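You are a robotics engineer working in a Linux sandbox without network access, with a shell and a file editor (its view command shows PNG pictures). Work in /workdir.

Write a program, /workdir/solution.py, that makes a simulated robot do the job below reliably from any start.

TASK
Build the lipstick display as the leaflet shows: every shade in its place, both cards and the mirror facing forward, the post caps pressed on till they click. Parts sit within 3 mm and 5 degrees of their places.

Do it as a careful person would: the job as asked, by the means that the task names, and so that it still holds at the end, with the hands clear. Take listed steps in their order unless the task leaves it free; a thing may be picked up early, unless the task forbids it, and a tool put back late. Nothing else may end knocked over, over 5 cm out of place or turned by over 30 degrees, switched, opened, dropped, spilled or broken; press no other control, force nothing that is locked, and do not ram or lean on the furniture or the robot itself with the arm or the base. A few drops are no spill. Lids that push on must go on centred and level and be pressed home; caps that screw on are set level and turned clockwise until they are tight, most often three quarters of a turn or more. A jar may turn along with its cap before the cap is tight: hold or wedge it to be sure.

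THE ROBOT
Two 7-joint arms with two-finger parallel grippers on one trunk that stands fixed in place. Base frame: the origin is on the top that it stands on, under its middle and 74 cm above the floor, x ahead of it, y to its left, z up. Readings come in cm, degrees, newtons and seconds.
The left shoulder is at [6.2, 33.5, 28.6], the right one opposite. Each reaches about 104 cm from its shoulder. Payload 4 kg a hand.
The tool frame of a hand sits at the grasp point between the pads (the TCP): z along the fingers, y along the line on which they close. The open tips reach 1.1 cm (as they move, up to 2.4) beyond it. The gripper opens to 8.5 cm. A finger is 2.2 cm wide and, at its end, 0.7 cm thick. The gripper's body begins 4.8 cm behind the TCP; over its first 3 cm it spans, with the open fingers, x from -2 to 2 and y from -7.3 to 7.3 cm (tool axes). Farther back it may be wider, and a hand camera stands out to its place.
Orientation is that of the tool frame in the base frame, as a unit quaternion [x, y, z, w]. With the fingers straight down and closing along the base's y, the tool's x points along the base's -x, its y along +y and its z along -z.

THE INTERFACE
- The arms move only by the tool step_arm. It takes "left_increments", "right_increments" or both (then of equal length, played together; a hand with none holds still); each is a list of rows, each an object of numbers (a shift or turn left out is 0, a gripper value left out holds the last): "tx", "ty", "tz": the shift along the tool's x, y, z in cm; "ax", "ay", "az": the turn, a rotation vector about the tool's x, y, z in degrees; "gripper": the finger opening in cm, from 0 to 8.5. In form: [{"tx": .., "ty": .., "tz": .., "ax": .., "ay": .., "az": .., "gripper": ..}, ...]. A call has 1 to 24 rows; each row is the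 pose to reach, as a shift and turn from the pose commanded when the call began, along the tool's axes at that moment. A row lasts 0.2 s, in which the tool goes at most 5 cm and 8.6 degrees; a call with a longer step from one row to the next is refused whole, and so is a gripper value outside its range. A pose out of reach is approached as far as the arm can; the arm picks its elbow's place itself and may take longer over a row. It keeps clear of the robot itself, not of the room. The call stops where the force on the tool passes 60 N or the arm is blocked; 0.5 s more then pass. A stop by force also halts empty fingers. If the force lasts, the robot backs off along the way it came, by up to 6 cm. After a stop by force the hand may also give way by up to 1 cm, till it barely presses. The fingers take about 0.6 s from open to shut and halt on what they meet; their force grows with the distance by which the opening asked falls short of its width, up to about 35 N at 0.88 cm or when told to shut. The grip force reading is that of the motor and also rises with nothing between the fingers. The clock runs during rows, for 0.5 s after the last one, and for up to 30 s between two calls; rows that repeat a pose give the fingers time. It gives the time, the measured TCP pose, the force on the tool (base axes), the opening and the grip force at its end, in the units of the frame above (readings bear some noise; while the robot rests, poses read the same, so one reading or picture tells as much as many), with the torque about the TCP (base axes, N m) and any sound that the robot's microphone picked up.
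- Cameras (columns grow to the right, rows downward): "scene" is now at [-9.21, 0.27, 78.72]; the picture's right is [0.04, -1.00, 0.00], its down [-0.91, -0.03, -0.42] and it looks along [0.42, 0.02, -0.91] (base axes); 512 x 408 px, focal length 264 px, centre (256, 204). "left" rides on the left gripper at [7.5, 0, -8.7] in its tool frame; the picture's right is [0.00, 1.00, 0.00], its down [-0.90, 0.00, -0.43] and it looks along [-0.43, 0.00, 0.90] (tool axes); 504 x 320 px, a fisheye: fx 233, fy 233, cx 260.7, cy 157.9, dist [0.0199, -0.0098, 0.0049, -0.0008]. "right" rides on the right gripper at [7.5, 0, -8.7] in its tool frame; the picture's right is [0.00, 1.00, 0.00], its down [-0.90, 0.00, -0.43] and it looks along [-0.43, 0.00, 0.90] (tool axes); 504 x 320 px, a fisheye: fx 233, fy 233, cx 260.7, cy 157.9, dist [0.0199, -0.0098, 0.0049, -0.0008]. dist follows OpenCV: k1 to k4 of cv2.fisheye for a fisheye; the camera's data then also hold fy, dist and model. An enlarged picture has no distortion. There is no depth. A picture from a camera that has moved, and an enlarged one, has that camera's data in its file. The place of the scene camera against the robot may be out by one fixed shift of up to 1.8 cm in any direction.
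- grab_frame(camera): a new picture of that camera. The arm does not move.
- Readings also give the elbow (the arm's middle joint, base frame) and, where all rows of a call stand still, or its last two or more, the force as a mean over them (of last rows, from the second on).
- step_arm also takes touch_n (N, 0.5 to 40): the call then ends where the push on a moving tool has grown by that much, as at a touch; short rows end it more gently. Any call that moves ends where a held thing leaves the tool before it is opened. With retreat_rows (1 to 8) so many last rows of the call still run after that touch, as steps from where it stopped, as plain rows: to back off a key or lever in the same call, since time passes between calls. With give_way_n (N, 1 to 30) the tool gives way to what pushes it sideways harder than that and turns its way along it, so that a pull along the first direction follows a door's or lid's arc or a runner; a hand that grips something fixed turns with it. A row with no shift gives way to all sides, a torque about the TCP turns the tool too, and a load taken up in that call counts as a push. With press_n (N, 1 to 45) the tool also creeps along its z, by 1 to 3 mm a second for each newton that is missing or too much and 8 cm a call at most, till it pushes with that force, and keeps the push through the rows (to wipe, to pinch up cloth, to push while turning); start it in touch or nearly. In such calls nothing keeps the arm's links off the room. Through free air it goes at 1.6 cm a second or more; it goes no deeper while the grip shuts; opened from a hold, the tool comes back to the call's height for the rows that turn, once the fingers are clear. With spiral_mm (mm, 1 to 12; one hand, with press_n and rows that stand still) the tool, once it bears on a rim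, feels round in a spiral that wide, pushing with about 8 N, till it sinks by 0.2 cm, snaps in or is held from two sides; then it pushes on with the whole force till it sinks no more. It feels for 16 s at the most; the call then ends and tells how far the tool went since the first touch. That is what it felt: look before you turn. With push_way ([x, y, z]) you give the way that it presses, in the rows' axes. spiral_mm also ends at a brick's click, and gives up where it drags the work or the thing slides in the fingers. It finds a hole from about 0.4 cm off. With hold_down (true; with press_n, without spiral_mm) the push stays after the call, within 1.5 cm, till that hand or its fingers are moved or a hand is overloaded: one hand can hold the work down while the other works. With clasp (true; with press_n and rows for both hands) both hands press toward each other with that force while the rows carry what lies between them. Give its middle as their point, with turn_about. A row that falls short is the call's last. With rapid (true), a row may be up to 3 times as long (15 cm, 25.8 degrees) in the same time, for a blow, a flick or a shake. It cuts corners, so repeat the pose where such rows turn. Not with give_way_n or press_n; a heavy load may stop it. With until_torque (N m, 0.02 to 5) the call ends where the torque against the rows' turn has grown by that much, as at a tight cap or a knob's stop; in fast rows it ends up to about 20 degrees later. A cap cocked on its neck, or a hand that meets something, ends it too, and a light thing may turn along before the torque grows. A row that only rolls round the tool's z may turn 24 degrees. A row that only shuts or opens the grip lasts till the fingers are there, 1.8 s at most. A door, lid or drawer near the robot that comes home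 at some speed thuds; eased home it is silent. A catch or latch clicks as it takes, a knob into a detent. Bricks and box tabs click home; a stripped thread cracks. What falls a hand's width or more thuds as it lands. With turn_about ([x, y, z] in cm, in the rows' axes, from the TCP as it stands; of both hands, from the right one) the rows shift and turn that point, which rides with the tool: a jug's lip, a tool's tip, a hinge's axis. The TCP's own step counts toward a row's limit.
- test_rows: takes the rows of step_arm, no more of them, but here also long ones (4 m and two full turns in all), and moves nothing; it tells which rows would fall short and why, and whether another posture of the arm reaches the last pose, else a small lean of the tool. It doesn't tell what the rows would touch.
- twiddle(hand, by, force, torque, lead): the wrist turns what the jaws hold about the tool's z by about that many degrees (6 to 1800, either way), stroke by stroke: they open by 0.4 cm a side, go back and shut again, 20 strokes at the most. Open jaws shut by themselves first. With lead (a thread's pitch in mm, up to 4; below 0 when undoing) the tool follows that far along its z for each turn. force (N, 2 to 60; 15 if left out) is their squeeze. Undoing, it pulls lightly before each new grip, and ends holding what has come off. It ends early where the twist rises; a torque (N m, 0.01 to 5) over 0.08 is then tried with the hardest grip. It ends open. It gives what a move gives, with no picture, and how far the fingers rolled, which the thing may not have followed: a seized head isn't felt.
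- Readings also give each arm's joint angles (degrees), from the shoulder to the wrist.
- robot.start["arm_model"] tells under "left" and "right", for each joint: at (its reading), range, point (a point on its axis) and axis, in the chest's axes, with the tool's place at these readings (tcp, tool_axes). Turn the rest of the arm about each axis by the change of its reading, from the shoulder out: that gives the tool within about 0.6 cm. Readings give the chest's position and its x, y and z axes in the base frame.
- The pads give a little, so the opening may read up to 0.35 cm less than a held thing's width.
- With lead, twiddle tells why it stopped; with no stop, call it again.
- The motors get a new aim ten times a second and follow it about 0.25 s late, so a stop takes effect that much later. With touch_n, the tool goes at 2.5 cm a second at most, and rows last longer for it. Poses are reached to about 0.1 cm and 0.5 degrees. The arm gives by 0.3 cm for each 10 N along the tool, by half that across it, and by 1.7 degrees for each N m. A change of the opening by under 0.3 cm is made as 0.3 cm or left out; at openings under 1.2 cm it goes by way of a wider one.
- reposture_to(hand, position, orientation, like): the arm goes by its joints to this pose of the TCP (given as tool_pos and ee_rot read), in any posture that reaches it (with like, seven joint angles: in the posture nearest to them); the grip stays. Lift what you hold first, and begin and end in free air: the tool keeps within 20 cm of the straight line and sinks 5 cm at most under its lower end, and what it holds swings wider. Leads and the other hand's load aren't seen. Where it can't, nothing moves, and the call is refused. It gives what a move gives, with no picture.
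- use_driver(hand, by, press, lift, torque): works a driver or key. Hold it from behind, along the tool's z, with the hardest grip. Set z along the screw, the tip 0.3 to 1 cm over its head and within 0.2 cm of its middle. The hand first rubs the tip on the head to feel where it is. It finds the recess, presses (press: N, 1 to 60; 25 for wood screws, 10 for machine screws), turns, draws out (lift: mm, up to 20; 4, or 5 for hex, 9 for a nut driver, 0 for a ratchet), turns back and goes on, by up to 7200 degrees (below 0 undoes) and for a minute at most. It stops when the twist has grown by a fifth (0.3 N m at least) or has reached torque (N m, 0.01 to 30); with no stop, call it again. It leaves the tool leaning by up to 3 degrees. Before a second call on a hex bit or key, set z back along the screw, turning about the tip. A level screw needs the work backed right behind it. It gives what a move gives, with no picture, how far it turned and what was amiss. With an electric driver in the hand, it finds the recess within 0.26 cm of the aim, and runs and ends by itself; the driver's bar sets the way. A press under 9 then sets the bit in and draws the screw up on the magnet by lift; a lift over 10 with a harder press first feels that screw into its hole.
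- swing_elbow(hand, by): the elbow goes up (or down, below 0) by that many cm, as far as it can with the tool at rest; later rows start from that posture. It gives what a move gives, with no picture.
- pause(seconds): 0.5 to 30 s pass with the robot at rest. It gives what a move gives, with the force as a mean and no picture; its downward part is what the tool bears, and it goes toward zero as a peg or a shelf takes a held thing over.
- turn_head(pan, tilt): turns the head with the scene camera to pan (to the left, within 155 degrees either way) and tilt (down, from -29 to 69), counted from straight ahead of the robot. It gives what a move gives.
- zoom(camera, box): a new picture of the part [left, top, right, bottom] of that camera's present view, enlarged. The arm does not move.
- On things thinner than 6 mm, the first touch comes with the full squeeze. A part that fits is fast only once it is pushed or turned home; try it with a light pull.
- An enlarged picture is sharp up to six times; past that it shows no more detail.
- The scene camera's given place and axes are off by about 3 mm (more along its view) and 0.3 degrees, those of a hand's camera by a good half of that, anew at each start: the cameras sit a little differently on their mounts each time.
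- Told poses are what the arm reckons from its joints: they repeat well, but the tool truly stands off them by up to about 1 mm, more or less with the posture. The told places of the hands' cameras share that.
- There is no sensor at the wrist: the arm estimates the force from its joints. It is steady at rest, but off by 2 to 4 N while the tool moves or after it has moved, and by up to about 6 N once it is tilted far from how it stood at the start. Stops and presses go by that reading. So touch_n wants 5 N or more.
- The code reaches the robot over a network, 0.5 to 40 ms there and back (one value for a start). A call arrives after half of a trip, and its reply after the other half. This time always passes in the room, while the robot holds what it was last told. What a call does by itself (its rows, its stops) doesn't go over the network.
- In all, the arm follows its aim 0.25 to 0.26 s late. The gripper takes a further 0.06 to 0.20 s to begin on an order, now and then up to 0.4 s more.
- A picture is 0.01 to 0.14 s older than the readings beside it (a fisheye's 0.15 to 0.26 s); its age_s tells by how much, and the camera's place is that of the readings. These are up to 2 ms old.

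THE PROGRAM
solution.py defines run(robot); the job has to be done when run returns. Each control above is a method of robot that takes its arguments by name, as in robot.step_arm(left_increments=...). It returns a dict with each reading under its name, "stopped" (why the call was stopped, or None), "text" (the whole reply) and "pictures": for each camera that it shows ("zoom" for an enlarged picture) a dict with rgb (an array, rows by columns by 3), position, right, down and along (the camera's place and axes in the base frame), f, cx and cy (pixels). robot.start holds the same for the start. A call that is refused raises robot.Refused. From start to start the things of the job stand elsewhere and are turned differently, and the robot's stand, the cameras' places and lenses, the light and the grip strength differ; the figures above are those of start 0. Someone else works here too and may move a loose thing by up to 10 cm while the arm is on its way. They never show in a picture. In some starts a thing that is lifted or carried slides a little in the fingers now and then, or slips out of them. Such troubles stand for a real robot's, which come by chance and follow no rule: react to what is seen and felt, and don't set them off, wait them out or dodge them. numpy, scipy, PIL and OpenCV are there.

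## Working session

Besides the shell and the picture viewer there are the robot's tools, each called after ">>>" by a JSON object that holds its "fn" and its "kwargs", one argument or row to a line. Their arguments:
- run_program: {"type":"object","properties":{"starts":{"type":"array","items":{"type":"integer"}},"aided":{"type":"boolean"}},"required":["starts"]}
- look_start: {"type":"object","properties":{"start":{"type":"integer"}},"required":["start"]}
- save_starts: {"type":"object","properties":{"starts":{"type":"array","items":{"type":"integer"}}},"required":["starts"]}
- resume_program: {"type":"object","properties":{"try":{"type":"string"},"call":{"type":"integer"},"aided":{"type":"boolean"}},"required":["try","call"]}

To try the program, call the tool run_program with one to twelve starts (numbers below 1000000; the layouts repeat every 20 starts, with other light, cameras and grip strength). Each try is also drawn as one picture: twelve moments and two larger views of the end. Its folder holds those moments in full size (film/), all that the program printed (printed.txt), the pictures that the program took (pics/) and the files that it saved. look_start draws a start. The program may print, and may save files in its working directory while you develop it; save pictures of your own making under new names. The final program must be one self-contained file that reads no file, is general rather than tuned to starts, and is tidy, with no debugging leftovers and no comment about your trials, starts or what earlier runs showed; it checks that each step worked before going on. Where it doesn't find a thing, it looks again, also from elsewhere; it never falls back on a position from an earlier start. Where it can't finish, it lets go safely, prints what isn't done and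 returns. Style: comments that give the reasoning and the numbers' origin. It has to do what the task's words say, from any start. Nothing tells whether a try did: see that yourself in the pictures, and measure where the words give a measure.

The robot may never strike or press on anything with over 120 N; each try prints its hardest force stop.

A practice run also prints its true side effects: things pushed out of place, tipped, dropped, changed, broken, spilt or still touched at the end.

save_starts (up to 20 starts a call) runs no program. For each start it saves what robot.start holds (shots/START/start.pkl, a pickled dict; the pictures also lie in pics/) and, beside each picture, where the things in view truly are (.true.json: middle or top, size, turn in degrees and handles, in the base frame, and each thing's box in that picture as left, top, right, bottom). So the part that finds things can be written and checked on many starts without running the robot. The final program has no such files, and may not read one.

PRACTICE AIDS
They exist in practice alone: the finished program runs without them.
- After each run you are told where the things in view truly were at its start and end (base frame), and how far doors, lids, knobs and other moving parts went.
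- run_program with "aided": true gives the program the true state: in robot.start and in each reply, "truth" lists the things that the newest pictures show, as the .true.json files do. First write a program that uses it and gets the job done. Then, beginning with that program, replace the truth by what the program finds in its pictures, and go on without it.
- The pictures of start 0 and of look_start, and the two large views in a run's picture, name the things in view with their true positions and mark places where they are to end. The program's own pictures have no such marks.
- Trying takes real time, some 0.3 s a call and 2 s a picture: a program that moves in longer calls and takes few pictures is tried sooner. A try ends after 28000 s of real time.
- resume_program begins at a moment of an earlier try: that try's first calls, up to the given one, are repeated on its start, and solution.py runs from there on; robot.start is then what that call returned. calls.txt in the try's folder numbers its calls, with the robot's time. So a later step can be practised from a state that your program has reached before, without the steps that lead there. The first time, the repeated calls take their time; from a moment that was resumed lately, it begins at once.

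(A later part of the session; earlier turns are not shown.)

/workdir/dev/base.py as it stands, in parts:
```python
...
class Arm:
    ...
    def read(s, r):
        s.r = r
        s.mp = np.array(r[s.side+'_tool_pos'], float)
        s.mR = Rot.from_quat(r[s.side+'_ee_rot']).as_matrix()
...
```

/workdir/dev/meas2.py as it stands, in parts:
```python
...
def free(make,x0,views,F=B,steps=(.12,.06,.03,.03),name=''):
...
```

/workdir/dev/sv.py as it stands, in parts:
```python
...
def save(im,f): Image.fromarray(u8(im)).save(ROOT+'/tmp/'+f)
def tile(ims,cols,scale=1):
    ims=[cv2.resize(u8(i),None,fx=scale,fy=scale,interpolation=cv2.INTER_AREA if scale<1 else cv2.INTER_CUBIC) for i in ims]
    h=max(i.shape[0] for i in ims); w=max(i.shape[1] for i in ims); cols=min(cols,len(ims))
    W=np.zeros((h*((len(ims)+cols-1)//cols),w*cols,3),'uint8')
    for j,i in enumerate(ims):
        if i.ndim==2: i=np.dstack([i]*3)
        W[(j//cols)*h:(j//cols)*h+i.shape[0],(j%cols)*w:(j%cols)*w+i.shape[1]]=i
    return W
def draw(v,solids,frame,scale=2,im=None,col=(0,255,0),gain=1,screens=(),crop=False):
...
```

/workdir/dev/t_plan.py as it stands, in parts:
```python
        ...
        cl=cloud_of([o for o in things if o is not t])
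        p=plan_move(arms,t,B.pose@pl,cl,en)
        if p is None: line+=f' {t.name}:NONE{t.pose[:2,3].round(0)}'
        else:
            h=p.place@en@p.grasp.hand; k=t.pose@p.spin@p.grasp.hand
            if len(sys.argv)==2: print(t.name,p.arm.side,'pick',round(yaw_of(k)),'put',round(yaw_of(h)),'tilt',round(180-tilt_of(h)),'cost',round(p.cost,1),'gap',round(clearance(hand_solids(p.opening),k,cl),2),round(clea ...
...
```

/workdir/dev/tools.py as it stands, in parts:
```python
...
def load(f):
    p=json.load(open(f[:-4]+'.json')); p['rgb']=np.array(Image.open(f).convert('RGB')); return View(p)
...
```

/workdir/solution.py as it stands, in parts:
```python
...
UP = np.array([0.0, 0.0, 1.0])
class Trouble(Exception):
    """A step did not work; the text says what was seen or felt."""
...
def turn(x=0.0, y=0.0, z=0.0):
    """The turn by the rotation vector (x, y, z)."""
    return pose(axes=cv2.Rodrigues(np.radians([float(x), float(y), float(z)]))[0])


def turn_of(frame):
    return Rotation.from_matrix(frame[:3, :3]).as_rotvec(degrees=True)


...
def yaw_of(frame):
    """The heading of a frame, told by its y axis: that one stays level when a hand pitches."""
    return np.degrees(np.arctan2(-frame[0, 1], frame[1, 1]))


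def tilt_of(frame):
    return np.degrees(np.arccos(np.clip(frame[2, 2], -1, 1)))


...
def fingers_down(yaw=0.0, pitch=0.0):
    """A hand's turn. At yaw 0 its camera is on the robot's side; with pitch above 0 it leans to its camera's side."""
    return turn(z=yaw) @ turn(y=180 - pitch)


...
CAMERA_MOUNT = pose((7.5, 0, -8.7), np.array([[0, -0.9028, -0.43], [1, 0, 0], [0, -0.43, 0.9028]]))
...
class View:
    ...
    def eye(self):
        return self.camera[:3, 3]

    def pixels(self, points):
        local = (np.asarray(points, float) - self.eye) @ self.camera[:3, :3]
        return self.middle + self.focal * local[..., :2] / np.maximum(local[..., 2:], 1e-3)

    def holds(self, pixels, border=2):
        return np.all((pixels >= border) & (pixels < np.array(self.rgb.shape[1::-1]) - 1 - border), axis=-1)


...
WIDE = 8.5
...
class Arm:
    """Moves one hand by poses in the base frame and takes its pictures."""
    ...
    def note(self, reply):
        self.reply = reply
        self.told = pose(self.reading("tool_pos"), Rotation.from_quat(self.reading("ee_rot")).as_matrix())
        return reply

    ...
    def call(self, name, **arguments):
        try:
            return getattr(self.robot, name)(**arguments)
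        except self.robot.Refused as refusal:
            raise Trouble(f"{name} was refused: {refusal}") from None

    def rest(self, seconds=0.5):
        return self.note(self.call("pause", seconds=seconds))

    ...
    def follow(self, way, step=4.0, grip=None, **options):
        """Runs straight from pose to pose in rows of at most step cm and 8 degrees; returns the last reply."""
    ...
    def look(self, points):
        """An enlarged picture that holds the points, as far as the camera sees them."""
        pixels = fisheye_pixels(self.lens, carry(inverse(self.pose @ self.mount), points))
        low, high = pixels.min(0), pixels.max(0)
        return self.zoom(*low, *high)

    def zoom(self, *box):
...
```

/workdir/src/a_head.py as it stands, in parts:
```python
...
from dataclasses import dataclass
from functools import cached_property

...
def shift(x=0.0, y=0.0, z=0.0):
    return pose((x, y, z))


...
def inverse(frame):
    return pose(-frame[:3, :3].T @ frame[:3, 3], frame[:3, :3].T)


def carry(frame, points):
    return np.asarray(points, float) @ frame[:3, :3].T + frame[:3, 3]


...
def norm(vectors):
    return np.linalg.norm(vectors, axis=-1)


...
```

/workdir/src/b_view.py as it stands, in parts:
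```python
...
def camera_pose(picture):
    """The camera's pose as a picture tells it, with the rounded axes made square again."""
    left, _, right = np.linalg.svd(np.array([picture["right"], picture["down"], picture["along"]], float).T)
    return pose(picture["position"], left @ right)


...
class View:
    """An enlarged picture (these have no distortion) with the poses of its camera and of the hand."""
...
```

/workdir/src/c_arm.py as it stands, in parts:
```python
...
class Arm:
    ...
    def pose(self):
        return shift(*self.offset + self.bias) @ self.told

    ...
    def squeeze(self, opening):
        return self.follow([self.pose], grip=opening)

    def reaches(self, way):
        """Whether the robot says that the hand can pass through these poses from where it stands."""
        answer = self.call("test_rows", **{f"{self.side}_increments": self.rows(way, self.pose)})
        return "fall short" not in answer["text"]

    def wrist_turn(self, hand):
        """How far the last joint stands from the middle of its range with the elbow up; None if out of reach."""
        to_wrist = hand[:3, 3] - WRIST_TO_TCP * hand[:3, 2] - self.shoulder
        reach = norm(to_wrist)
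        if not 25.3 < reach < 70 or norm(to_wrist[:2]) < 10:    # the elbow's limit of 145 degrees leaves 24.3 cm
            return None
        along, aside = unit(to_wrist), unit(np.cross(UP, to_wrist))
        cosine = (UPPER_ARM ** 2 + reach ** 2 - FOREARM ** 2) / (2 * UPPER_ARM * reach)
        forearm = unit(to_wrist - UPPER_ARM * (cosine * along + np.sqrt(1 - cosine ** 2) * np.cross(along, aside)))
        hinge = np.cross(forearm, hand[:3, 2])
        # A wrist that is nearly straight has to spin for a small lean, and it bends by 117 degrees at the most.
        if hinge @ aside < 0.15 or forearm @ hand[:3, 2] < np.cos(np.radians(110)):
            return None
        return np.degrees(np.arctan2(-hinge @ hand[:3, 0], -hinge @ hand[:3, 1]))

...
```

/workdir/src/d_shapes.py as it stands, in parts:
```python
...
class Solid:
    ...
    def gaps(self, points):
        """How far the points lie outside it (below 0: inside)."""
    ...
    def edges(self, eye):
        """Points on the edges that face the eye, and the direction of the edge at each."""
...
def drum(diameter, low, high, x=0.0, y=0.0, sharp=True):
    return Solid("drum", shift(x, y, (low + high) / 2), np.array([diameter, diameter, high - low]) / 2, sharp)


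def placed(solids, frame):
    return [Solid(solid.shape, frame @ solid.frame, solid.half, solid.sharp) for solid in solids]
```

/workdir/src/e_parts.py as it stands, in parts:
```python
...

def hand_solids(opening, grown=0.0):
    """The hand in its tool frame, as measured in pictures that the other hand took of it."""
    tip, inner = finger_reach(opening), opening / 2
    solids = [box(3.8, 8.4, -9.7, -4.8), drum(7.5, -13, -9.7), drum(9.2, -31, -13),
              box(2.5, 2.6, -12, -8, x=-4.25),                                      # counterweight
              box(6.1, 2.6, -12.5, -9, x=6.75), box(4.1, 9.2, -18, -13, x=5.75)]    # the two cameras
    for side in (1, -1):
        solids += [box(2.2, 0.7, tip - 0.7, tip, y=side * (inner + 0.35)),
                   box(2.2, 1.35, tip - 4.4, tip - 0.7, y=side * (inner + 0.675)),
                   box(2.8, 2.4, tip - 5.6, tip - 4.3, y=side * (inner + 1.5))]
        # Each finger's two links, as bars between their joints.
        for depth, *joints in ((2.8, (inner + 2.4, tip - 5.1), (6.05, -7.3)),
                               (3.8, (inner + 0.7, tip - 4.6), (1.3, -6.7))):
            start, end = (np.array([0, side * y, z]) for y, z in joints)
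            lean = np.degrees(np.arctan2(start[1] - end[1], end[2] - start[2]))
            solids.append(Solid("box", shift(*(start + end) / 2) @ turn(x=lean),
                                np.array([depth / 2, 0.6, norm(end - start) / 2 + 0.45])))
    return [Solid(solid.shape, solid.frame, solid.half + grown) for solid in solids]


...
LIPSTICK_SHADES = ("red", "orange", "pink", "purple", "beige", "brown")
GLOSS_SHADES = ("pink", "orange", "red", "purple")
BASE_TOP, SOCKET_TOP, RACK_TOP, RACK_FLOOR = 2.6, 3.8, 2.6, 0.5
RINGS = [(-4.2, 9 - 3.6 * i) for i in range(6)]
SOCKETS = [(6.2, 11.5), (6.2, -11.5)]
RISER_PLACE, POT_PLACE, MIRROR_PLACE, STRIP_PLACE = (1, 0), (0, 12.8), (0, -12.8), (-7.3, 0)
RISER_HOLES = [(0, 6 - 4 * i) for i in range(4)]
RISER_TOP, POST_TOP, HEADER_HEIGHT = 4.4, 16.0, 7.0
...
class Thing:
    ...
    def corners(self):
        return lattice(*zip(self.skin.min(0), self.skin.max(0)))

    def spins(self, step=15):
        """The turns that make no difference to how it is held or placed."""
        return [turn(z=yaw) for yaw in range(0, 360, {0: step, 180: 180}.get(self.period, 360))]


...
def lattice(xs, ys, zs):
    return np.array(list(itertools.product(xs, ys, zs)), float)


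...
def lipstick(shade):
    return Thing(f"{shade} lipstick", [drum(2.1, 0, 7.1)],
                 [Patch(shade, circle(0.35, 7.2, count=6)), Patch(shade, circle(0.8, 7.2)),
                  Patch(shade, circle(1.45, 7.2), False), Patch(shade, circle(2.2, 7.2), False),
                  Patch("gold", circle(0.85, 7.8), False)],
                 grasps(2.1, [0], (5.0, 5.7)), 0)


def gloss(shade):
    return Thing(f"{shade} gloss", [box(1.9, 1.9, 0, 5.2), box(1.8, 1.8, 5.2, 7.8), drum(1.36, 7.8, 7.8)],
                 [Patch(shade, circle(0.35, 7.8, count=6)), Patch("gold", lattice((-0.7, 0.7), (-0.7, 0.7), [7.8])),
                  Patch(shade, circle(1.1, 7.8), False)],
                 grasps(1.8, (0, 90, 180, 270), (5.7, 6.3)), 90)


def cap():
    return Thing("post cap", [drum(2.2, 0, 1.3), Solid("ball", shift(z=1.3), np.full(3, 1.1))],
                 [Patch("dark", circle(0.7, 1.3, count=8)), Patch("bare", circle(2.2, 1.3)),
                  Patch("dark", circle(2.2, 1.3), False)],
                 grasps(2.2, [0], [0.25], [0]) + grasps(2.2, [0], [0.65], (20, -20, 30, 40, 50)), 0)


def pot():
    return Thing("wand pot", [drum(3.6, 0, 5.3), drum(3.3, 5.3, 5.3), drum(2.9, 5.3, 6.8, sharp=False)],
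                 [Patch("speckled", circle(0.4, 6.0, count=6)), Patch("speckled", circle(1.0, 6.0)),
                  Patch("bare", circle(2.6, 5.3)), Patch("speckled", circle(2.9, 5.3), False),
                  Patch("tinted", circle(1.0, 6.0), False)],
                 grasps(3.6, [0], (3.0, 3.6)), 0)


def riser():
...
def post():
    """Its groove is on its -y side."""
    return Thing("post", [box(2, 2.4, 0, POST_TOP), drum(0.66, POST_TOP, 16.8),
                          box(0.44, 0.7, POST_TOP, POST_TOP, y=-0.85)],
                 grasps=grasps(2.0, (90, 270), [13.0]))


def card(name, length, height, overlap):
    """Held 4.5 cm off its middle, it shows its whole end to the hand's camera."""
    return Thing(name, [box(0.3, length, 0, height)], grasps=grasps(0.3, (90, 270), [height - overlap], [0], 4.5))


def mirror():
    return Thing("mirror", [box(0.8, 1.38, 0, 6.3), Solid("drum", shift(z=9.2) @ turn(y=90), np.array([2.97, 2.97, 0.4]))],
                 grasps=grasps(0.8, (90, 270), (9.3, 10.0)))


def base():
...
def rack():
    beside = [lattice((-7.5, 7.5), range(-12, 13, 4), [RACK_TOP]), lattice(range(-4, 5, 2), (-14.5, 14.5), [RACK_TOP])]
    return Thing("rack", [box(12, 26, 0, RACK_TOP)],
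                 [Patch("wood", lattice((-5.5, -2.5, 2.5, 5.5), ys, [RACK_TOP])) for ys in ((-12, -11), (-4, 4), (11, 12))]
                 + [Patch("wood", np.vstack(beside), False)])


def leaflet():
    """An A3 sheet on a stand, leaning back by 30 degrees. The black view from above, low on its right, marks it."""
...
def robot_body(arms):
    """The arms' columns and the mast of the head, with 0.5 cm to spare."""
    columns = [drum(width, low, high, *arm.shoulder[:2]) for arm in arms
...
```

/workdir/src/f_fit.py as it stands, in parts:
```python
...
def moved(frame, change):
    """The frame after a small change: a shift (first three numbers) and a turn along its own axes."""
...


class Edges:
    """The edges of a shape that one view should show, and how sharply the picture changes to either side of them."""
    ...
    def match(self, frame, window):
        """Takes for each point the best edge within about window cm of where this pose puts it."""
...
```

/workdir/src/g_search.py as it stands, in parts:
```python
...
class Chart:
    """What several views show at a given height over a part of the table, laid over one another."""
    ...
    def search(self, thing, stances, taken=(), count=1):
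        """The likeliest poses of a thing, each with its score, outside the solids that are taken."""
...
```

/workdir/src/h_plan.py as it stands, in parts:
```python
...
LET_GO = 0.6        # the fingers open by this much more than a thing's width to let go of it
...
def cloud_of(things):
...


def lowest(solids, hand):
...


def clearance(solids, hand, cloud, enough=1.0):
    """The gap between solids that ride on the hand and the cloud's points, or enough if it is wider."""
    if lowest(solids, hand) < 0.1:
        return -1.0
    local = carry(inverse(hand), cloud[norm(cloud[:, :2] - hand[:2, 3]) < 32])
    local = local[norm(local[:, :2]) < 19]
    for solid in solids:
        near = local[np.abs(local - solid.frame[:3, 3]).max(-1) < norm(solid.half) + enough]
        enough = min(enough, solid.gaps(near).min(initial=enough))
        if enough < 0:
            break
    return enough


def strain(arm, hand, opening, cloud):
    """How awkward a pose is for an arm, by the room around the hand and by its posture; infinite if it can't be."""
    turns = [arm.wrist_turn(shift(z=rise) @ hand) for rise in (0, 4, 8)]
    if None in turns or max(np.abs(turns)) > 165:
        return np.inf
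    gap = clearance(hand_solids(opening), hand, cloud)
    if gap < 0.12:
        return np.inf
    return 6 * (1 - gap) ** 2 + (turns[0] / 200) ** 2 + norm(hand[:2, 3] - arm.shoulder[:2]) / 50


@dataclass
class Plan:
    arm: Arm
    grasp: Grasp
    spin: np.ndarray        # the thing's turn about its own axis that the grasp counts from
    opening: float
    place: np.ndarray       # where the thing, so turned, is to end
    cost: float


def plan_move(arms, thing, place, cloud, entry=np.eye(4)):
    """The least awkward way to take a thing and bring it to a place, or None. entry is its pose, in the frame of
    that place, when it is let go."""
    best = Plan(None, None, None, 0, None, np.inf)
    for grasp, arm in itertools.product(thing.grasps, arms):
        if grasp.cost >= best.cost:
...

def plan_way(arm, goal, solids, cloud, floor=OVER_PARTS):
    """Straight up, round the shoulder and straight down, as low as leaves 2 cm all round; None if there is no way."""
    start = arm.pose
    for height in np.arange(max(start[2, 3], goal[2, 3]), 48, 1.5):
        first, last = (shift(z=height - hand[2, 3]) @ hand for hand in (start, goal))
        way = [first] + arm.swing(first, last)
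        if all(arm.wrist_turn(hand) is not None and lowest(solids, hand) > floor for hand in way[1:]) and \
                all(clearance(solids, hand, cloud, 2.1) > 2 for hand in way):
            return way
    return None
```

```bash
cd /workdir && python3 - <<'EOF'
import re
s=open('src/c_arm.py').read()
s=s.replace("np.arctan2(-hinge @ hand[:3, 0], -hinge @ hand[:3, 1])","np.arctan2(hinge @ hand[:3, 0], -hinge @ hand[:3, 1])")
open('src/c_arm.py','w').write(s)
s=open('src/a_head.py').read()
s=s.replace("import cached_property","import cached_property, lru_cache")
s=s.replace("    return np.linalg.norm(vectors, axis=-1)","    return np.sqrt(np.einsum(\"...i,...i\", vectors, vectors))")
open('src/a_head.py','w').write(s)
s=open('src/e_parts.py').read()
s=s.replace("def hand_solids(","@lru_cache\ndef hand_solids(")
open('src/e_parts.py','w').write(s)
s=open('src/h_plan.py').read()
a=s.index("def clearance("); b=s.index("def plan_way(")
s=s[:a]+'''def clearance(solids, hand, cloud, enough=1.0):
    """The gap between solids that ride on the hand and the cloud's points, or enough if it is wider."""
    if lowest(solids, hand) < 0.1:
        return -1.0
    frames = np.array([hand @ solid.frame for solid in solids])
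    extents = np.einsum("nij,nj->ni", np.abs(frames[:, :3, :3]), [solid.half for solid in solids]) + enough
    lows, highs = frames[:, :3, 3] - extents, frames[:, :3, 3] + extents

    def within(points, low, high):
        for axis in (2, 1, 0):
            points = points[(points[:, axis] > low[axis]) & (points[:, axis] < high[axis])]
        return points

    cloud = within(cloud, lows.min(0), highs.max(0))
    for solid, low, high in zip(solids, lows, highs):
        near = within(cloud, low, high)
        if len(near) and enough > 0:
            enough = min(enough, solid.gaps(carry(inverse(hand), near)).min())
    return enough


def strain(arm, hand, opening, cloud, limit=np.inf):
    """How awkward a pose is for an arm, by its posture and the room around the hand; infinite if over the limit."""
    cost = norm(hand[:2, 3] - arm.shoulder[:2]) / 50
    for rise in (0, 4, 8):
        wrist_turn = arm.wrist_turn(shift(z=rise) @ hand) if cost < limit else None
        if wrist_turn is None or abs(wrist_turn) > 165:
            return np.inf
        cost += (wrist_turn / 350) ** 2
    gap = clearance(hand_solids(opening), hand, cloud)
    return cost + 6 * (1 - gap) ** 2 if gap > 0.12 else np.inf


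@dataclass
class Plan:
    arm: Arm
    grasp: Grasp
    spin: np.ndarray        # the thing's turn about its own axis that the grasp counts from
    opening: float
    place: np.ndarray       # where the thing, so turned, is to be let go
    cost: float


def plan_move(arms, thing, place, cloud):
    """The least awkward way to take a thing and bring it to a place, or None."""
    best = Plan(None, None, None, 0, None, np.inf)
    for grasp, arm in itertools.product(thing.grasps, arms):
        put, goal = best.cost - grasp.cost - 0.4, None      # no way of taking it costs less than 0.4
        for spin in thing.spins() if put > 0 else ():
            cost = strain(arm, place @ spin @ grasp.hand, grasp.width + LET_GO, cloud, put)
            put, goal = (cost, place @ spin) if cost < put else (put, goal)
        for (extra, toll), spin in itertools.product(((2.0, 0), (1.1, 1.0)), thing.spins() if goal is not None else ()):
            cost = grasp.cost + put + toll
            cost += strain(arm, thing.pose @ spin @ grasp.hand, grasp.width + extra, cloud, best.cost - cost)
            if cost < best.cost:
                best = Plan(arm, grasp, spin, grasp.width + extra, goal, cost)
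    return best if best.arm else None


'''+s[b:]
open('src/h_plan.py','w').write(s)
s=open('dev/t_plan.py').read()
s=s.replace("B.pose@pl,cl,en)","B.pose@pl@en,cl)").replace("p.place@en@p.grasp","p.place@p.grasp")
open('dev/t_plan.py','w').write(s)
EOF
cd dev; export OMP_NUM_THREADS=1; python3 t_plan.py 0 | tail -16; python3 t_plan.py 1 2 3 4 5 6 7 8 9 > ../tmp/o1 & python3 t_plan.py 10 11 12 13 14 15 16 17 18 19 > ../tmp/o2; wait; cat ../tmp/o1 ../tmp/o2
```

```text
post cap right pick -150 put -90 tilt 0 cost 3.2 gap 1.0 0.49 4.2
gloss riser right pick -60 put -90 tilt 13 cost 6.6 gap 1.0 0.23 6.0
pink gloss right pick 180 put 180 tilt 0 cost 1.6 gap 1.0 1.0 3.8
orange gloss right pick -165 put 180 tilt 0 cost 2.9 gap 1.0 0.55 3.8
red gloss right pick -165 put 180 tilt 0 cost 2.7 gap 1.0 0.55 3.8
purple gloss right pick -165 put 180 tilt 0 cost 2.6 gap 1.0 0.55 3.8
strip left pick -90 put -90 tilt 0 cost 4.9 gap 0.31 1.0 2.3
mirror right pick -90 put -90 tilt 20 cost 3.8 gap 1.0 0.85 2.8
wand pot left pick -135 put -60 tilt 10 cost 2.2 gap 1.0 1.0 5.6
red lipstick left pick -135 put 150 tilt 0 cost 2.1 gap 1.0 1.0 4.1
orange lipstick right pick 45 put -120 tilt 10 cost 3.0 gap 1.0 0.85 4.1
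pink lipstick right pick 30 put -120 tilt 10 cost 2.8 gap 1.0 0.75 4.1
purple lipstick right pick 180 put -60 tilt 10 cost 2.4 gap 1.0 0.73 4.1
beige lipstick right pick -120 put -60 tilt 10 cost 2.6 gap 1.0 0.85 4.1
brown lipstick right pick 150 put -60 tilt 10 cost 2.5 gap 1.0 0.8 4.1
0: l0:2 l0:2 l0:2 l0:3 r0:3 r10:7 r0:2 r0:3 r0:3 r0:3 l0:5 r20:4 l10:2 l0:2 r10:3 r10:3 r10:2 r10:3 r10:3 2
left -144.06084486066783 -137.2 [ 6.   32.99 28.57]
right -120.41870250575465 -119.8 [  6.   -33.01  28.57]
1: l0:2 l0:2 l0:3 l0:3 r0:3 l0:6 r0:2 r0:3 r0:3 r0:3 r0:5 r20:4 l10:3 r0:2 r10:3 l10:3 r10:2 r10:3 r0:2 2
2: l0:2 l0:2 l0:2 l0:3 r0:3 r0:5 r0:1 r0:3 r0:2 r0:2 l0:5 r20:4 r10:2 l0:2 r10:3 r10:3 r10:2 r10:3 r30:4 3
3: l0:2 l0:2 l0:2 l0:3 l20:5 r10:7 r0:2 r0:3 r0:4 r0:3 l0:5 r20:4 r10:3 l0:2 r10:3 l10:3 r10:2 r10:3 r0:2 3
4: l0:2 l0:2 l0:2 r0:4 r0:3 l0:5 pink gloss:NONE[ 18. -37.] r0:3 l0:7 r0:2 r0:5 l20:3 r0:2 r20:2 l10:4 r30:4 r10:2 r30:4 r10:2 4
5: l0:2 l0:2 l0:2 l20:4 l0:3 l0:5 l0:2 l0:3 l0:3 l0:3 strip:NONE[38. 51.] l20:4 l0:2 l0:1 l20:3 l10:3 l10:3 l10:3 r0:3 2
6: l0:2 l0:2 l0:2 l0:3 r0:3 l20:7 r10:2 r0:3 r0:3 r0:3 l0:5 r20:4 l0:2 l10:2 r10:3 l20:4 r10:2 r10:2 r10:2 3
7: l0:2 l0:2 l0:2 l30:4 r0:4 r10:7 r10:2 r0:3 r0:3 r0:3 l0:5 l20:3 l0:2 l0:1 l10:3 r10:3 l10:3 r10:3 r20:3 3
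8: l0:2 l0:2 l0:2 r0:4 r20:5 l0:5 r0:2 r10:3 r0:3 r0:3 l0:5 r20:4 l10:3 r30:3 r10:3 r10:3 r10:3 r20:3 r0:3 3
9: l0:2 l0:2 l0:2 l20:4 l0:4 r0:5 r0:2 r10:3 r10:3 r0:3 l0:5 r20:4 l10:2 l0:2 r10:3 l20:4 r10:2 r20:3 r10:2 3
left -144.06084486066783 -137.2 [ 6.   32.99 28.57]
right -120.41870250575465 -119.8 [  6.   -33.01  28.57]
10: l0:2 l0:2 l0:2 r0:4 l0:4 r0:5 r0:2 r0:3 r0:3 r0:3 l0:5 r20:4 r0:2 l0:2 r10:3 r10:2 l10:3 r20:3 r0:2 3
11: l0:2 l0:2 l0:2 l0:3 r0:4 r10:7 r0:2 r0:3 r0:3 r0:3 l0:5 r20:4 l10:2 l0:2 r10:3 r10:3 r10:2 r10:3 r20:3 3
12: l0:2 l0:2 l0:2 r0:4 r20:5 r0:5 r0:2 r0:3 r0:3 r0:5 l0:5 r20:4 l10:3 l0:2 r10:3 r10:3 r10:3 r20:3 r0:2 3
13: l0:2 l0:2 l0:2 l0:3 l0:3 l20:7 l0:3 r0:3 r0:3 r0:3 strip:NONE[28. 41.] l20:3 r10:3 l10:2 l10:3 l10:3 l20:3 r10:2 l0:3 3
14: l0:2 l10:3 l0:3 l0:3 r0:3 l0:5 r0:1 r0:3 r0:3 r0:3 r0:5 r20:4 r0:2 r30:3 r10:3 r10:2 r20:3 r10:2 r0:2 2
15: l0:2 l0:2 l0:2 r0:4 r0:3 l0:5 r10:2 r0:3 r20:5 r10:3 strip:NONE[28. 31.] l20:3 r10:3 l30:4 r10:3 l10:3 r30:4 r20:3 r0:2 4
16: l0:2 l0:2 l0:2 l20:4 r0:3 l0:5 r0:2 r0:4 r0:3 r0:3 l0:5 r20:4 l0:2 l10:3 r10:3 r10:3 r10:2 r10:3 r20:3 3
17: l0:2 l0:2 l0:2 l0:3 l0:4 l0:5 r0:2 r0:3 r0:3 r0:3 l0:5 r20:4 l0:2 r0:2 l10:3 r10:3 r10:2 r10:3 r0:3 2
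18: l0:2 l0:2 l0:2 l0:4 r0:3 r0:5 r0:2 r0:3 r0:3 r0:3 l0:5 r20:4 r0:2 r0:2 r10:3 r10:3 r10:3 r10:3 r0:3 2
19: l0:2 l0:2 l0:2 l20:4 r20:5 l20:7 r0:2 r0:3 l0:3 r0:3 l0:5 l20:4 l0:2 l0:1 l10:3 r10:3 l10:3 r10:3 r0:2 3
```

```bash
cd /workdir && sed -i 's/\[height - overlap\], \[0\], 4.5)/[height - overlap], (0, 10, 20, -10, -20), 4.5)/' src/e_parts.py && cat > src/i_job.py <<'EOF'


# ---------------------------------------------------------------------------------------------------------------------
# The job
# ---------------------------------------------------------------------------------------------------------------------

SURVEY_HEIGHT = 36.0
TABLE_LOW, TABLE_HIGH = (-14, -72), (74, 76)
FLOOR = 0.8


def upright(thing, step):
    return [turn(z=yaw) for yaw in np.arange(-thing.period / 2, thing.period / 2, step)] or [np.eye(4)]


@dataclass
class Hold:
    arm: Arm
    thing: Thing
    grip: np.ndarray        # the thing's pose in the tool frame
    width: float
    place: np.ndarray

    @property
    def pose(self):
        return self.arm.pose @ self.grip

    def hand_at(self, frame):
        return frame @ inverse(self.grip)


class Builder:
    def __init__(self, robot):
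        self.arms = [Arm(robot, side) for side in ("left", "right")]
        self.base, self.rack, self.leaflet = base(), rack(), leaflet()
        self.posts, self.mirror = [post(), post()], mirror()
        self.header, self.strip = card("header card", 21.7, HEADER_HEIGHT, 2.6), card("shade strip", 21.6, 3.8, 1.3)
        self.riser, self.pot, self.caps = riser(), pot(), [cap(), cap()]
        self.glosses = [gloss(shade) for shade in GLOSS_SHADES]
        self.lipsticks = [lipstick(shade) for shade in LIPSTICK_SHADES]
        self.loose = [self.riser, *self.glosses, *self.lipsticks, self.pot, *self.caps]
        self.body = robot_body(self.arms)
        self.things = [self.body, self.base, self.rack, self.leaflet, *self.posts, self.header, self.strip,
                       self.mirror, *self.loose]
        self.working = None     # the arm that is not parked

    # Moving -----------------------------------------------------------------------------------------------------------

    def cloud(self, without=None):
        return cloud_of(thing for thing in self.things if thing is not without)

    def travel(self, arm, goal, opening=None, hold=None, floor=OVER_PARTS):
        if self.working not in (None, arm):
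            self.park(self.working)
        self.working = arm
        solids = hand_solids(round(max(opening or 0, arm.width), 1))
        if hold:
            solids = solids + placed(hold.thing.solids, hold.grip)
        way = plan_way(arm, goal, solids, self.cloud(hold and hold.thing), floor)
        if way is None:
            raise Trouble(f"the {arm.side} arm finds no free way")
        arm.follow(way[:1])
        arm.follow(way[1:], grip=opening)
        arm.note(arm.call("swing_elbow", hand=arm.side, by=10))
        if norm(arm.pose[:3, 3] - way[-1][:3, 3]) > 0.5 or not arm.reaches([goal]):
            raise Trouble(f"the {arm.side} arm falls short")
        arm.follow([goal], step=2.5)
        arm.rest()

    def park(self, arm):
        self.travel(arm, shift(2, 57 * arm.sign, SURVEY_HEIGHT) @ fingers_down(-90 * arm.sign), WIDE)
        self.working = None

    # Looking ----------------------------------------------------------------------------------------------------------

    def survey(self):
        views = []
        for arm in self.arms:
            for x, y in ((10, 12), (28, -4), (28, 12), (28, 28), (28, 44), (28, 60), None and ()):
                pass
        return views

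    def sweep(self, arm):
        views = []
        for x, y in ((28, 60), (28, 44), (28, 28), (28, 12), (28, -4), (10, 12)):
            self.travel(arm, shift(x, y * arm.sign, SURVEY_HEIGHT) @ fingers_down(90 * arm.sign), WIDE)
            views += [arm.zoom(80, 2, 272, 192), arm.zoom(249, 2, 441, 192)]
        return views

    def find_scene(self):
        for arm in self.arms:
            arm.follow([shift(z=SURVEY_HEIGHT - arm.pose[2, 3]) @ arm.pose])
        for arm in self.arms:
            self.park(arm)
        views = {}
        for arm in self.arms:
            views[arm] = [arm.zoom(80, 2, 272, 192), arm.zoom(249, 2, 441, 192)] + self.sweep(arm)
        chart = Chart(sum(views.values(), []), TABLE_LOW, TABLE_HIGH)
        for thing, reach in ((self.base, 6), (self.rack, 6), (self.leaflet, 30)):
            score, thing.pose = chart.search(thing, [turn(z=yaw) for yaw in range(-reach, reach + 1, 2)])[0]
            if score < 0.4:
                raise Trouble(f"the {thing.name} is not to be seen")
        for thing, x, y in ((self.posts[0], 0, 8.5), (self.posts[1], 0, 2.5), (self.mirror, 0, -7),
                            (self.header, 4.3, 0), (self.strip, -4.3, 0)):
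            thing.pose = self.rack.pose @ shift(x, y, RACK_FLOOR)
        for arm in self.arms[::-1]:
            self.calibrate(arm, views[arm], arm is self.arms[-1])
        views = sum(views.values(), [])
        old = self.rack.pose
        self.rack.pose, _ = fit(self.rack.solids, old, views, (0.8, 0.8, 0, 0, 0, 3))
        for thing in (*self.posts, self.mirror, self.header, self.strip):
            thing.pose = self.rack.pose @ inverse(old) @ thing.pose
        self.find_loose(views)

    def calibrate(self, arm, survey, first):
        """Finds how the camera sits on the hand, from views of the base with the hand turned all ways."""
        views, solids = [], self.base.solids
        for yaw, height in itertools.product((0, 90, 180, 270), (20, 32)):
            hand = self.base.pose @ shift(z=height) @ fingers_down(yaw) @ shift(x=height / 5 - 6)
            if strain(arm, hand, WIDE, self.cloud()) < 4 and clearance(hand_solids(WIDE), hand, self.cloud(), 2.5) > 2.2:
                self.travel(arm, hand, WIDE)
                views.append(arm.look(carry(self.base.pose, lattice((-8.5, 8.5), (-14, 14), [BASE_TOP]))))
        views += [view for view in survey if view.holds(view.pixels(self.base.pose[:3, 3]), -100)]
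        seen = []
        for view in views:
            own, _ = fit(solids, self.base.pose, [view], (0.9, 0.9, 0, 0, 0, 1.5))
            own, quality = fit(solids, own, [view], (0.2, 0.2, 0.5, 0.3, 0.3, 0.3))
            if quality > 0.45:
                seen.append(Edges(view, solids, own, 0.2))
                seen[-1].match(own, 0.03)
        if len(seen) < 4:
            raise Trouble("the base is not seen well enough to check the cameras")
        start = self.base.pose

        def misses(x):
            frame = moved(start, (*x[:2], 0, 0, 0, x[2]))
            return np.concatenate([edges.misses(frame, moved(edges.view.camera, x[3:])) for edges in seen])

        x = least_squares(misses, np.zeros(9), loss="soft_l1", f_scale=0.015).x
        found = moved(start, (*x[:2], 0, 0, 0, x[2]))
        if first:
            self.base.pose = found
        arm.offset = self.base.pose[:3, 3] - found[:3, 3]
        arm.mount = moved(arm.mount, x[3:])
        for view in survey:
            view.camera = shift(*arm.offset) @ moved(view.camera, x[3:])
            view.hand = shift(*arm.offset) @ view.hand
            view.__dict__.pop("fingers", None)

    def furniture(self):
        """Where no loose part stands."""
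        return placed([box(18, 33, -1, 30)], self.base.pose) + placed([box(12, 26, -1, 30)], self.rack.pose) + \
            placed([box(16, 42, -1, 30, x=8)], self.leaflet.pose) + [drum(9, -1, 30, *arm.shoulder[:2]) for arm in self.arms] + \
            [drum(9, -1, 30), box(18, 5, -1, 30, x=-2)]

    def find_loose(self, views):
        chart, taken = Chart(views, TABLE_LOW, TABLE_HIGH), self.furniture()
        for thing in self.loose:
            score, thing.pose = chart.search(thing, upright(thing, 15 if thing.period == 90 else 5), taken)[0]
            near = sorted((view for view in views if view.holds(view.pixels(thing.pose[:3, 3]))),
                          key=lambda view: norm(view.eye - thing.pose[:3, 3]))[:3]
            thing.pose, quality = fit(thing.solids, thing.pose, near, self.table_reach(thing))
            taken += placed(thing.solids[:1], thing.pose)

    @staticmethod
    def table_reach(thing):
        return 0.5, 0.5, 0, 0, 0, {0: 0, 90: 15}.get(thing.period, 3)

    def look_at(self, arm, thing, frame):
        return arm.look(carry(frame, thing.corners * 1.0 + np.sign(thing.corners - thing.corners.mean(0)) * 0.6))

    def screens(self, *without):
        return [solid for thing in self.things if thing.pose is not None and thing not in without
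                for solid in placed(thing.solids, thing.pose)]

    # Taking and placing -----------------------------------------------------------------------------------------------

    def take(self, thing, place):
        plan = plan_move(self.arms, thing, place, self.cloud(thing))
        if plan is None:
            raise Trouble(f"no arm can bring the {thing.name} to its place")
        arm = plan.arm
        hand = thing.pose @ plan.spin @ plan.grasp.hand
        self.travel(arm, shift(z=max(7, 13 - hand[2, 3])) @ hand, plan.opening)
        view = self.look_at(arm, thing, thing.pose)
        reach = self.table_reach(thing) if thing in self.loose else (0.3, 0.3, 0, 0, 0, 1)
        thing.pose, quality = fit(thing.solids, thing.pose, [view], reach, self.screens(thing))
        hand = thing.pose @ plan.spin @ plan.grasp.hand
        arm.follow([shift(z=3.5) @ hand], step=1.5)
        arm.follow([hand], step=0.5, touch_n=8)
        arm.follow([hand])
        arm.squeeze(0)
        arm.rest()
        hold = Hold(arm, thing, inverse(arm.pose) @ thing.pose @ plan.spin, plan.grasp.width, plan.place)
        self.in_hand(hold)
        arm.follow([shift(z=3) @ arm.pose], step=0.6)
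        arm.rest()
        self.in_hand(hold)
        return hold

    def in_hand(self, hold):
        view = self.look_at(hold.arm, hold.thing, hold.pose)
        solids = placed(hold.thing.solids, hold.grip)
        fit(solids, view.hand, [view], (0.3, 0.2, 0, 0, 0, 0))
        hand, quality = fit(solids, view.hand, [view], (0.3, 0.2, 0.4, 1.5, 2, 0))
        return inverse(view.hand) @ hand @ hold.grip

    def let_go(self, hold):
        arm = hold.arm
        hold.thing.pose = hold.pose
        arm.squeeze(max(hold.width + LET_GO, 1.3))
        arm.follow([shift(z=3) @ arm.pose, shift(z=7) @ arm.pose], step=1.0)
        arm.rest()
        view = self.look_at(arm, hold.thing, hold.thing.pose)
        hold.thing.pose, quality = fit(hold.thing.solids, hold.thing.pose, [view], (0.2, 0.2, 0.4, 0, 0, 1), self.screens(hold.thing))

    def insert(self, thing, place, rim):
        hold = self.take(thing, place)
        arm = hold.arm
        above = shift(z=rim - place[2, 3]) @ hold.place
        self.travel(arm, hold.hand_at(shift(z=1.0) @ above), hold=hold)
        self.in_hand(hold)
        view = arm.look(carry(above, lattice((-5, 5), (-5, 5), [0])))
        fit(self.base.solids, self.base.pose, [view], (0.2, 0.2, 0, 0, 0, 0), self.screens(self.base, thing) + placed(thing.solids, hold.pose))
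        arm.follow([hold.hand_at(shift(z=0.4) @ above)])
        reply = arm.follow([hold.hand_at(shift(z=-0.4) @ above)], step=0.1, touch_n=6)
        if not reply["stopped"]:
            reply = arm.follow([hold.hand_at(shift(z=-1.5) @ hold.place)], step=0.15, touch_n=6)
        else:
            reply = arm.note(arm.call("step_arm", **{f"{arm.side}_increments": [{"tx": 0}] * 4}, press_n=8, spiral_mm=4,
                                      push_way=list(map(float, -UP @ arm.aim[:3, :3]))))
        arm.rest()
        print(thing.name, "foot at", (inverse(self.base.pose) @ hold.pose)[:3, 3].round(2), "rim", round(rim, 2))
        self.in_hand(hold)
        return hold

    def build(self):
        self.find_scene()
        at = self.base.pose
        for thing, socket, yaw in zip(self.posts, SOCKETS, (0, 180)):
            self.let_go(self.insert(thing, at @ shift(*socket, FLOOR) @ turn(z=yaw), SOCKET_TOP))
        left, right = (thing.pose[:3, 3] for thing in self.posts)
        middle = shift(*(left + right) / 2) @ turn(z=np.degrees(np.arctan2(*(right - left)[:2] * (1, -1))))
        self.let_go(self.insert(self.header, middle @ shift(z=POST_TOP - HEADER_HEIGHT), middle[2, 3] + POST_TOP))
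        for thing, holder in zip(self.caps, self.posts):
            hold = self.insert(thing, holder.pose @ shift(z=POST_TOP), holder.pose[2, 3] + 16.8)
            hold.arm.note(hold.arm.call("step_arm", **{f"{hold.arm.side}_increments": [{"tx": 0}] * 12}, press_n=45,
                                        push_way=list(map(float, -UP @ hold.arm.aim[:3, :3]))))
            self.in_hand(hold)
            self.let_go(hold)
        entry = at @ shift(*RISER_PLACE, BASE_TOP) @ shift(x=-2.05) @ turn(y=-8.6) @ shift(2, 0, -0.85)
        hold = self.take(self.riser, entry)
        self.travel(hold.arm, hold.hand_at(shift(-0.5, 0, 2) @ hold.place), hold=hold)
        self.in_hand(hold)
        hold.arm.follow([hold.hand_at(shift(z=1.2) @ hold.place)])
        hold.arm.follow([hold.hand_at(hold.place)], step=0.1, touch_n=6)
        hold.arm.squeeze(4.6)
        hold.arm.follow([shift(-0.6, 0, 4) @ hold.arm.pose, shift(-1.5, 0, 9) @ hold.arm.pose], step=1.0)
        hold.arm.rest()
        place = at @ shift(*RISER_PLACE, FLOOR)
        self.riser.pose, _ = fit(self.riser.solids, place, [self.look_at(hold.arm, self.riser, place)], (0.2, 0.2, 0.8, 0, 0, 1), self.screens(self.riser))
        for thing, hole in zip(self.glosses, RISER_HOLES):
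            self.let_go(self.insert(thing, self.riser.pose @ shift(*hole, 2), self.riser.pose[2, 3] + RISER_TOP))
        for thing, spot, floor in ((self.strip, STRIP_PLACE, 1.6), (self.mirror, MIRROR_PLACE, FLOOR), (self.pot, POT_PLACE, FLOOR),
                                   *((thing, ring, FLOOR) for thing, ring in zip(self.lipsticks, RINGS))):
            self.let_go(self.insert(thing, at @ shift(*spot, floor), BASE_TOP))
        self.park(self.working)


def run(robot):
    try:
        Builder(robot).build()
    except Trouble as trouble:
        print("Not done:", trouble)
EOF
python3 - <<'EOF'
s=open('/workdir/src/i_job.py').read()
a=s.index("    def survey(self):"); b=s.index("    def sweep(")
open('/workdir/src/i_job.py','w').write(s[:a]+s[b:])
EOF
cat > dev/spy.py <<'EOF'


# ---- development logging (not part of the final program)
import sys, pickle, traceback, builtins, re, time
np.set_printoptions(precision=2, suppress=True, linewidth=200)
LOG = open('log.txt', 'w'); STATE = dict(n=0, t=0, k=0); FITS = []
def log(*a):
    builtins.print(f"[{STATE['n']} {STATE['t']:.0f}s]", *a, file=LOG, flush=True)
def print(*a):
    log('PRINT', *a)
    if any(w in str(a[0]) for w in ('Not done', 'CRASH', 'display')): builtins.print(*a)
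def ps(F): return f"{F[:3,3]} yaw {yaw_of(F):.1f} tilt {tilt_of(F):.1f}"
class Spy:
    def __init__(s, r): s._r = r
    def __getattr__(s, k):
        a = getattr(s._r, k)
        if k in ('start', 'Refused'): return a
        def f(**kw):
            r = a(**kw); STATE['n'] += 1; STATE['t'] = r.get('time', STATE['t'])
            side = kw.get('hand') or ('left' if 'left_increments' in kw else 'right')
            extra = [l for l in r['text'].split('\n') if not re.match(r'(time|left_|right_|chest|head pan)', l) and l.strip()]
            if k == 'step_arm':
                rows = kw[side + '_increments']; opts = {o: v for o, v in kw.items() if 'incr' not in o and o != 'push_way'}
                if opts or r['stopped'] or len(rows) == 1 and 'gripper' in rows[0] or len(extra) > 1 or 'sound' in r['text'].lower():
                    log(' step', side[0], len(rows), opts, 'pos', np.array(r[side + '_tool_pos']), 'F', np.array(r[side + '_ft_force']).round(1), 'w', r[side + '_grip_width'], r[side + '_gripper_force'], '|', ' / '.join(extra)[:300])
            elif k == 'test_rows':
                if 'every row' not in r['text']: log(' test', r['text'][:300])
            elif k in ('reposture_to',) or r.get('stopped') or k != 'zoom' and 'sound' in r['text'].lower(): log(' ', k, ' / '.join(extra)[:200])
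            return r
        return f
_fit = fit
def pack(v):
    return {k: (v.rgb.astype('uint8') if k == 'rgb' else getattr(v, k)) for k in ('rgb', 'focal', 'middle', 'camera', 'hand', 'opening')}
def fit(solids, frame, views, reach, screens=(), **kw):
    F, q = _fit(solids, frame, views, reach, screens, **kw)
    f = sys._getframe(1); who = f.f_code.co_name
    th = f.f_locals.get('thing') or getattr(f.f_locals.get('hold'), 'thing', None)
    d = inverse(frame) @ F
    if who != 'calibrate':
        log(f' fit#{len(FITS)}', who, getattr(th, 'name', ''), 'd', d[:3, 3], turn_of(d), 'q', round(q, 2))
        FITS.append(dict(who=who, name=getattr(th, 'name', ''), solids=[(s.shape, s.frame, s.half, s.sharp) for s in solids], frame=frame, result=F, reach=reach, q=q, kw=kw,
                         screens=[(s.shape, s.frame, s.half, s.sharp) for s in screens], views=[pack(v) for v in views[:3]]))
    return F, q
_plan_move = plan_move
def plan_move(arms, thing, place, cloud, *a, **kw):
    p = _plan_move(arms, thing, place, cloud, *a, **kw)
    if p: log('PLAN', thing.name, ps(thing.pose), '->', p.arm.side, 'pick yaw', round(yaw_of(thing.pose @ p.spin @ p.grasp.hand)), 'put yaw', round(yaw_of(p.place @ p.grasp.hand)), 'lean', round(180 - tilt_of(p.grasp.hand)), 'cost', round(p.cost, 1))
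    else: log('PLAN', thing.name, ps(thing.pose), 'none')
    return p
_calibrate = Builder.calibrate
def calibrate(self, arm, *a):
    _calibrate(self, arm, *a); d = inverse(CAMERA_MOUNT) @ arm.mount
    log('CAL', arm.side, d[:3, 3], turn_of(d), 'offset', arm.offset, 'base', ps(self.base.pose))
Builder.calibrate = calibrate
_run = run
def run(robot):
    t0 = time.process_time()
    try: _run(Spy(robot))
    except Exception: print('CRASH', traceback.format_exc()[-1500:])
    log('cpu', round(time.process_time() - t0))
    pickle.dump(FITS, open('fits.pkl', 'wb'))
EOF
cat > dev/mk.sh <<'EOF'
#!/bin/bash
cd /workdir; cat src/*.py dev/spy.py "$@" > solution.py; python3 -m py_compile solution.py && echo ok
EOF
chmod +x dev/mk.sh; dev/mk.sh; cd dev; python3 - <<'EOF'
from sv import *
from meas2 import free
V,T=survey(0); F=pickle.load(open('../tmp/big0.pkl','rb'))['rack']
vs=[v for s,v in V if s=='left' and v.holds(v.pixels(F[:3,3]),-60)]
save(tile([draw(v,rack().solids,F,1) for v in vs],3),'a.png')
EOF
```

```text
ok
```

View /workdir/tmp/a.png

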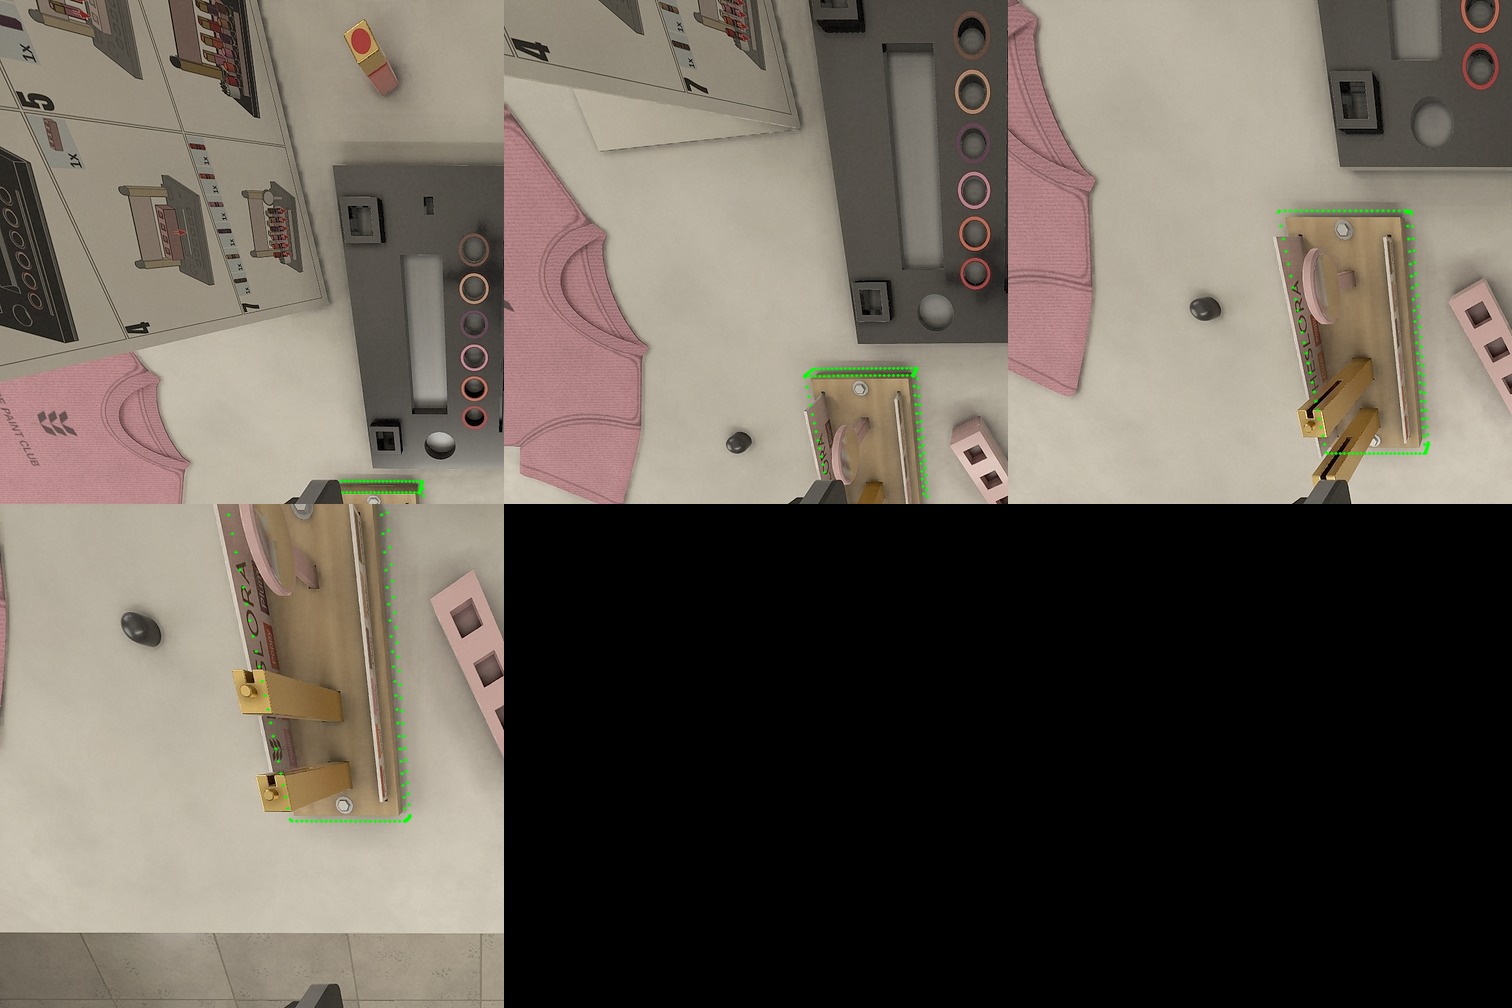

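```bash
cd /workdir/dev && python3 - <<'EOF'
from meas2 import *
def pic(run,n):
    f=glob.glob(f'/workdir/runs/{run:03d}_*/pics/{n:03d}_*.png')[0]
    p=json.load(open(f[:-4]+'.json')); p['rgb']=np.array(Image.open(f).convert('RGB'))
    c=camera_pose(p); h=c@inverse(CAMERA_MOUNT)
    v=d[0][1]; return View(p,h@inverse(v.hand)@v.camera,h,8.5)
vs=[pic(6,n) for n in (43,48,56)]+[pic(4,22),pic(4,34)]+V(32,33)
mk=lambda x:[box(x[0],x[1],0,x[2],42,31.5)]
x=free(mk,[11,25,2.5],vs,np.eye(4),steps=(.15,.08,.04,.03),name='rack')
vs=[pic(6,73)]
mk=lambda x:[drum(x[0],0,x[1],x[2],x[3]),Solid('ball',shift(x[2],x[3],x[1]),np.full(3,x[0]/2))]
v=vs[0]; 
r=np.array([*( (np.array([268,250])-v.middle)/v.focal),1])@v.camera[:3,:3].T; c=v.eye+r*(1.3-v.eye[2])/r[2]; print(c)
x=free(mk,[2.2,1.3,c[0],c[1]],vs,np.eye(4),steps=(.15,.08,.04,.03),name='cap')
save(draw(v,mk(x),np.eye(4),1),'a.png')
EOF
```

```text
rack [10.965 24.92   2.287] med 0.028 worth 0.71 7
[20.646  2.713  1.3  ]
cap [ 2.386  0.837 20.617  2.97 ] med 0.0095 worth 0.71 1
```

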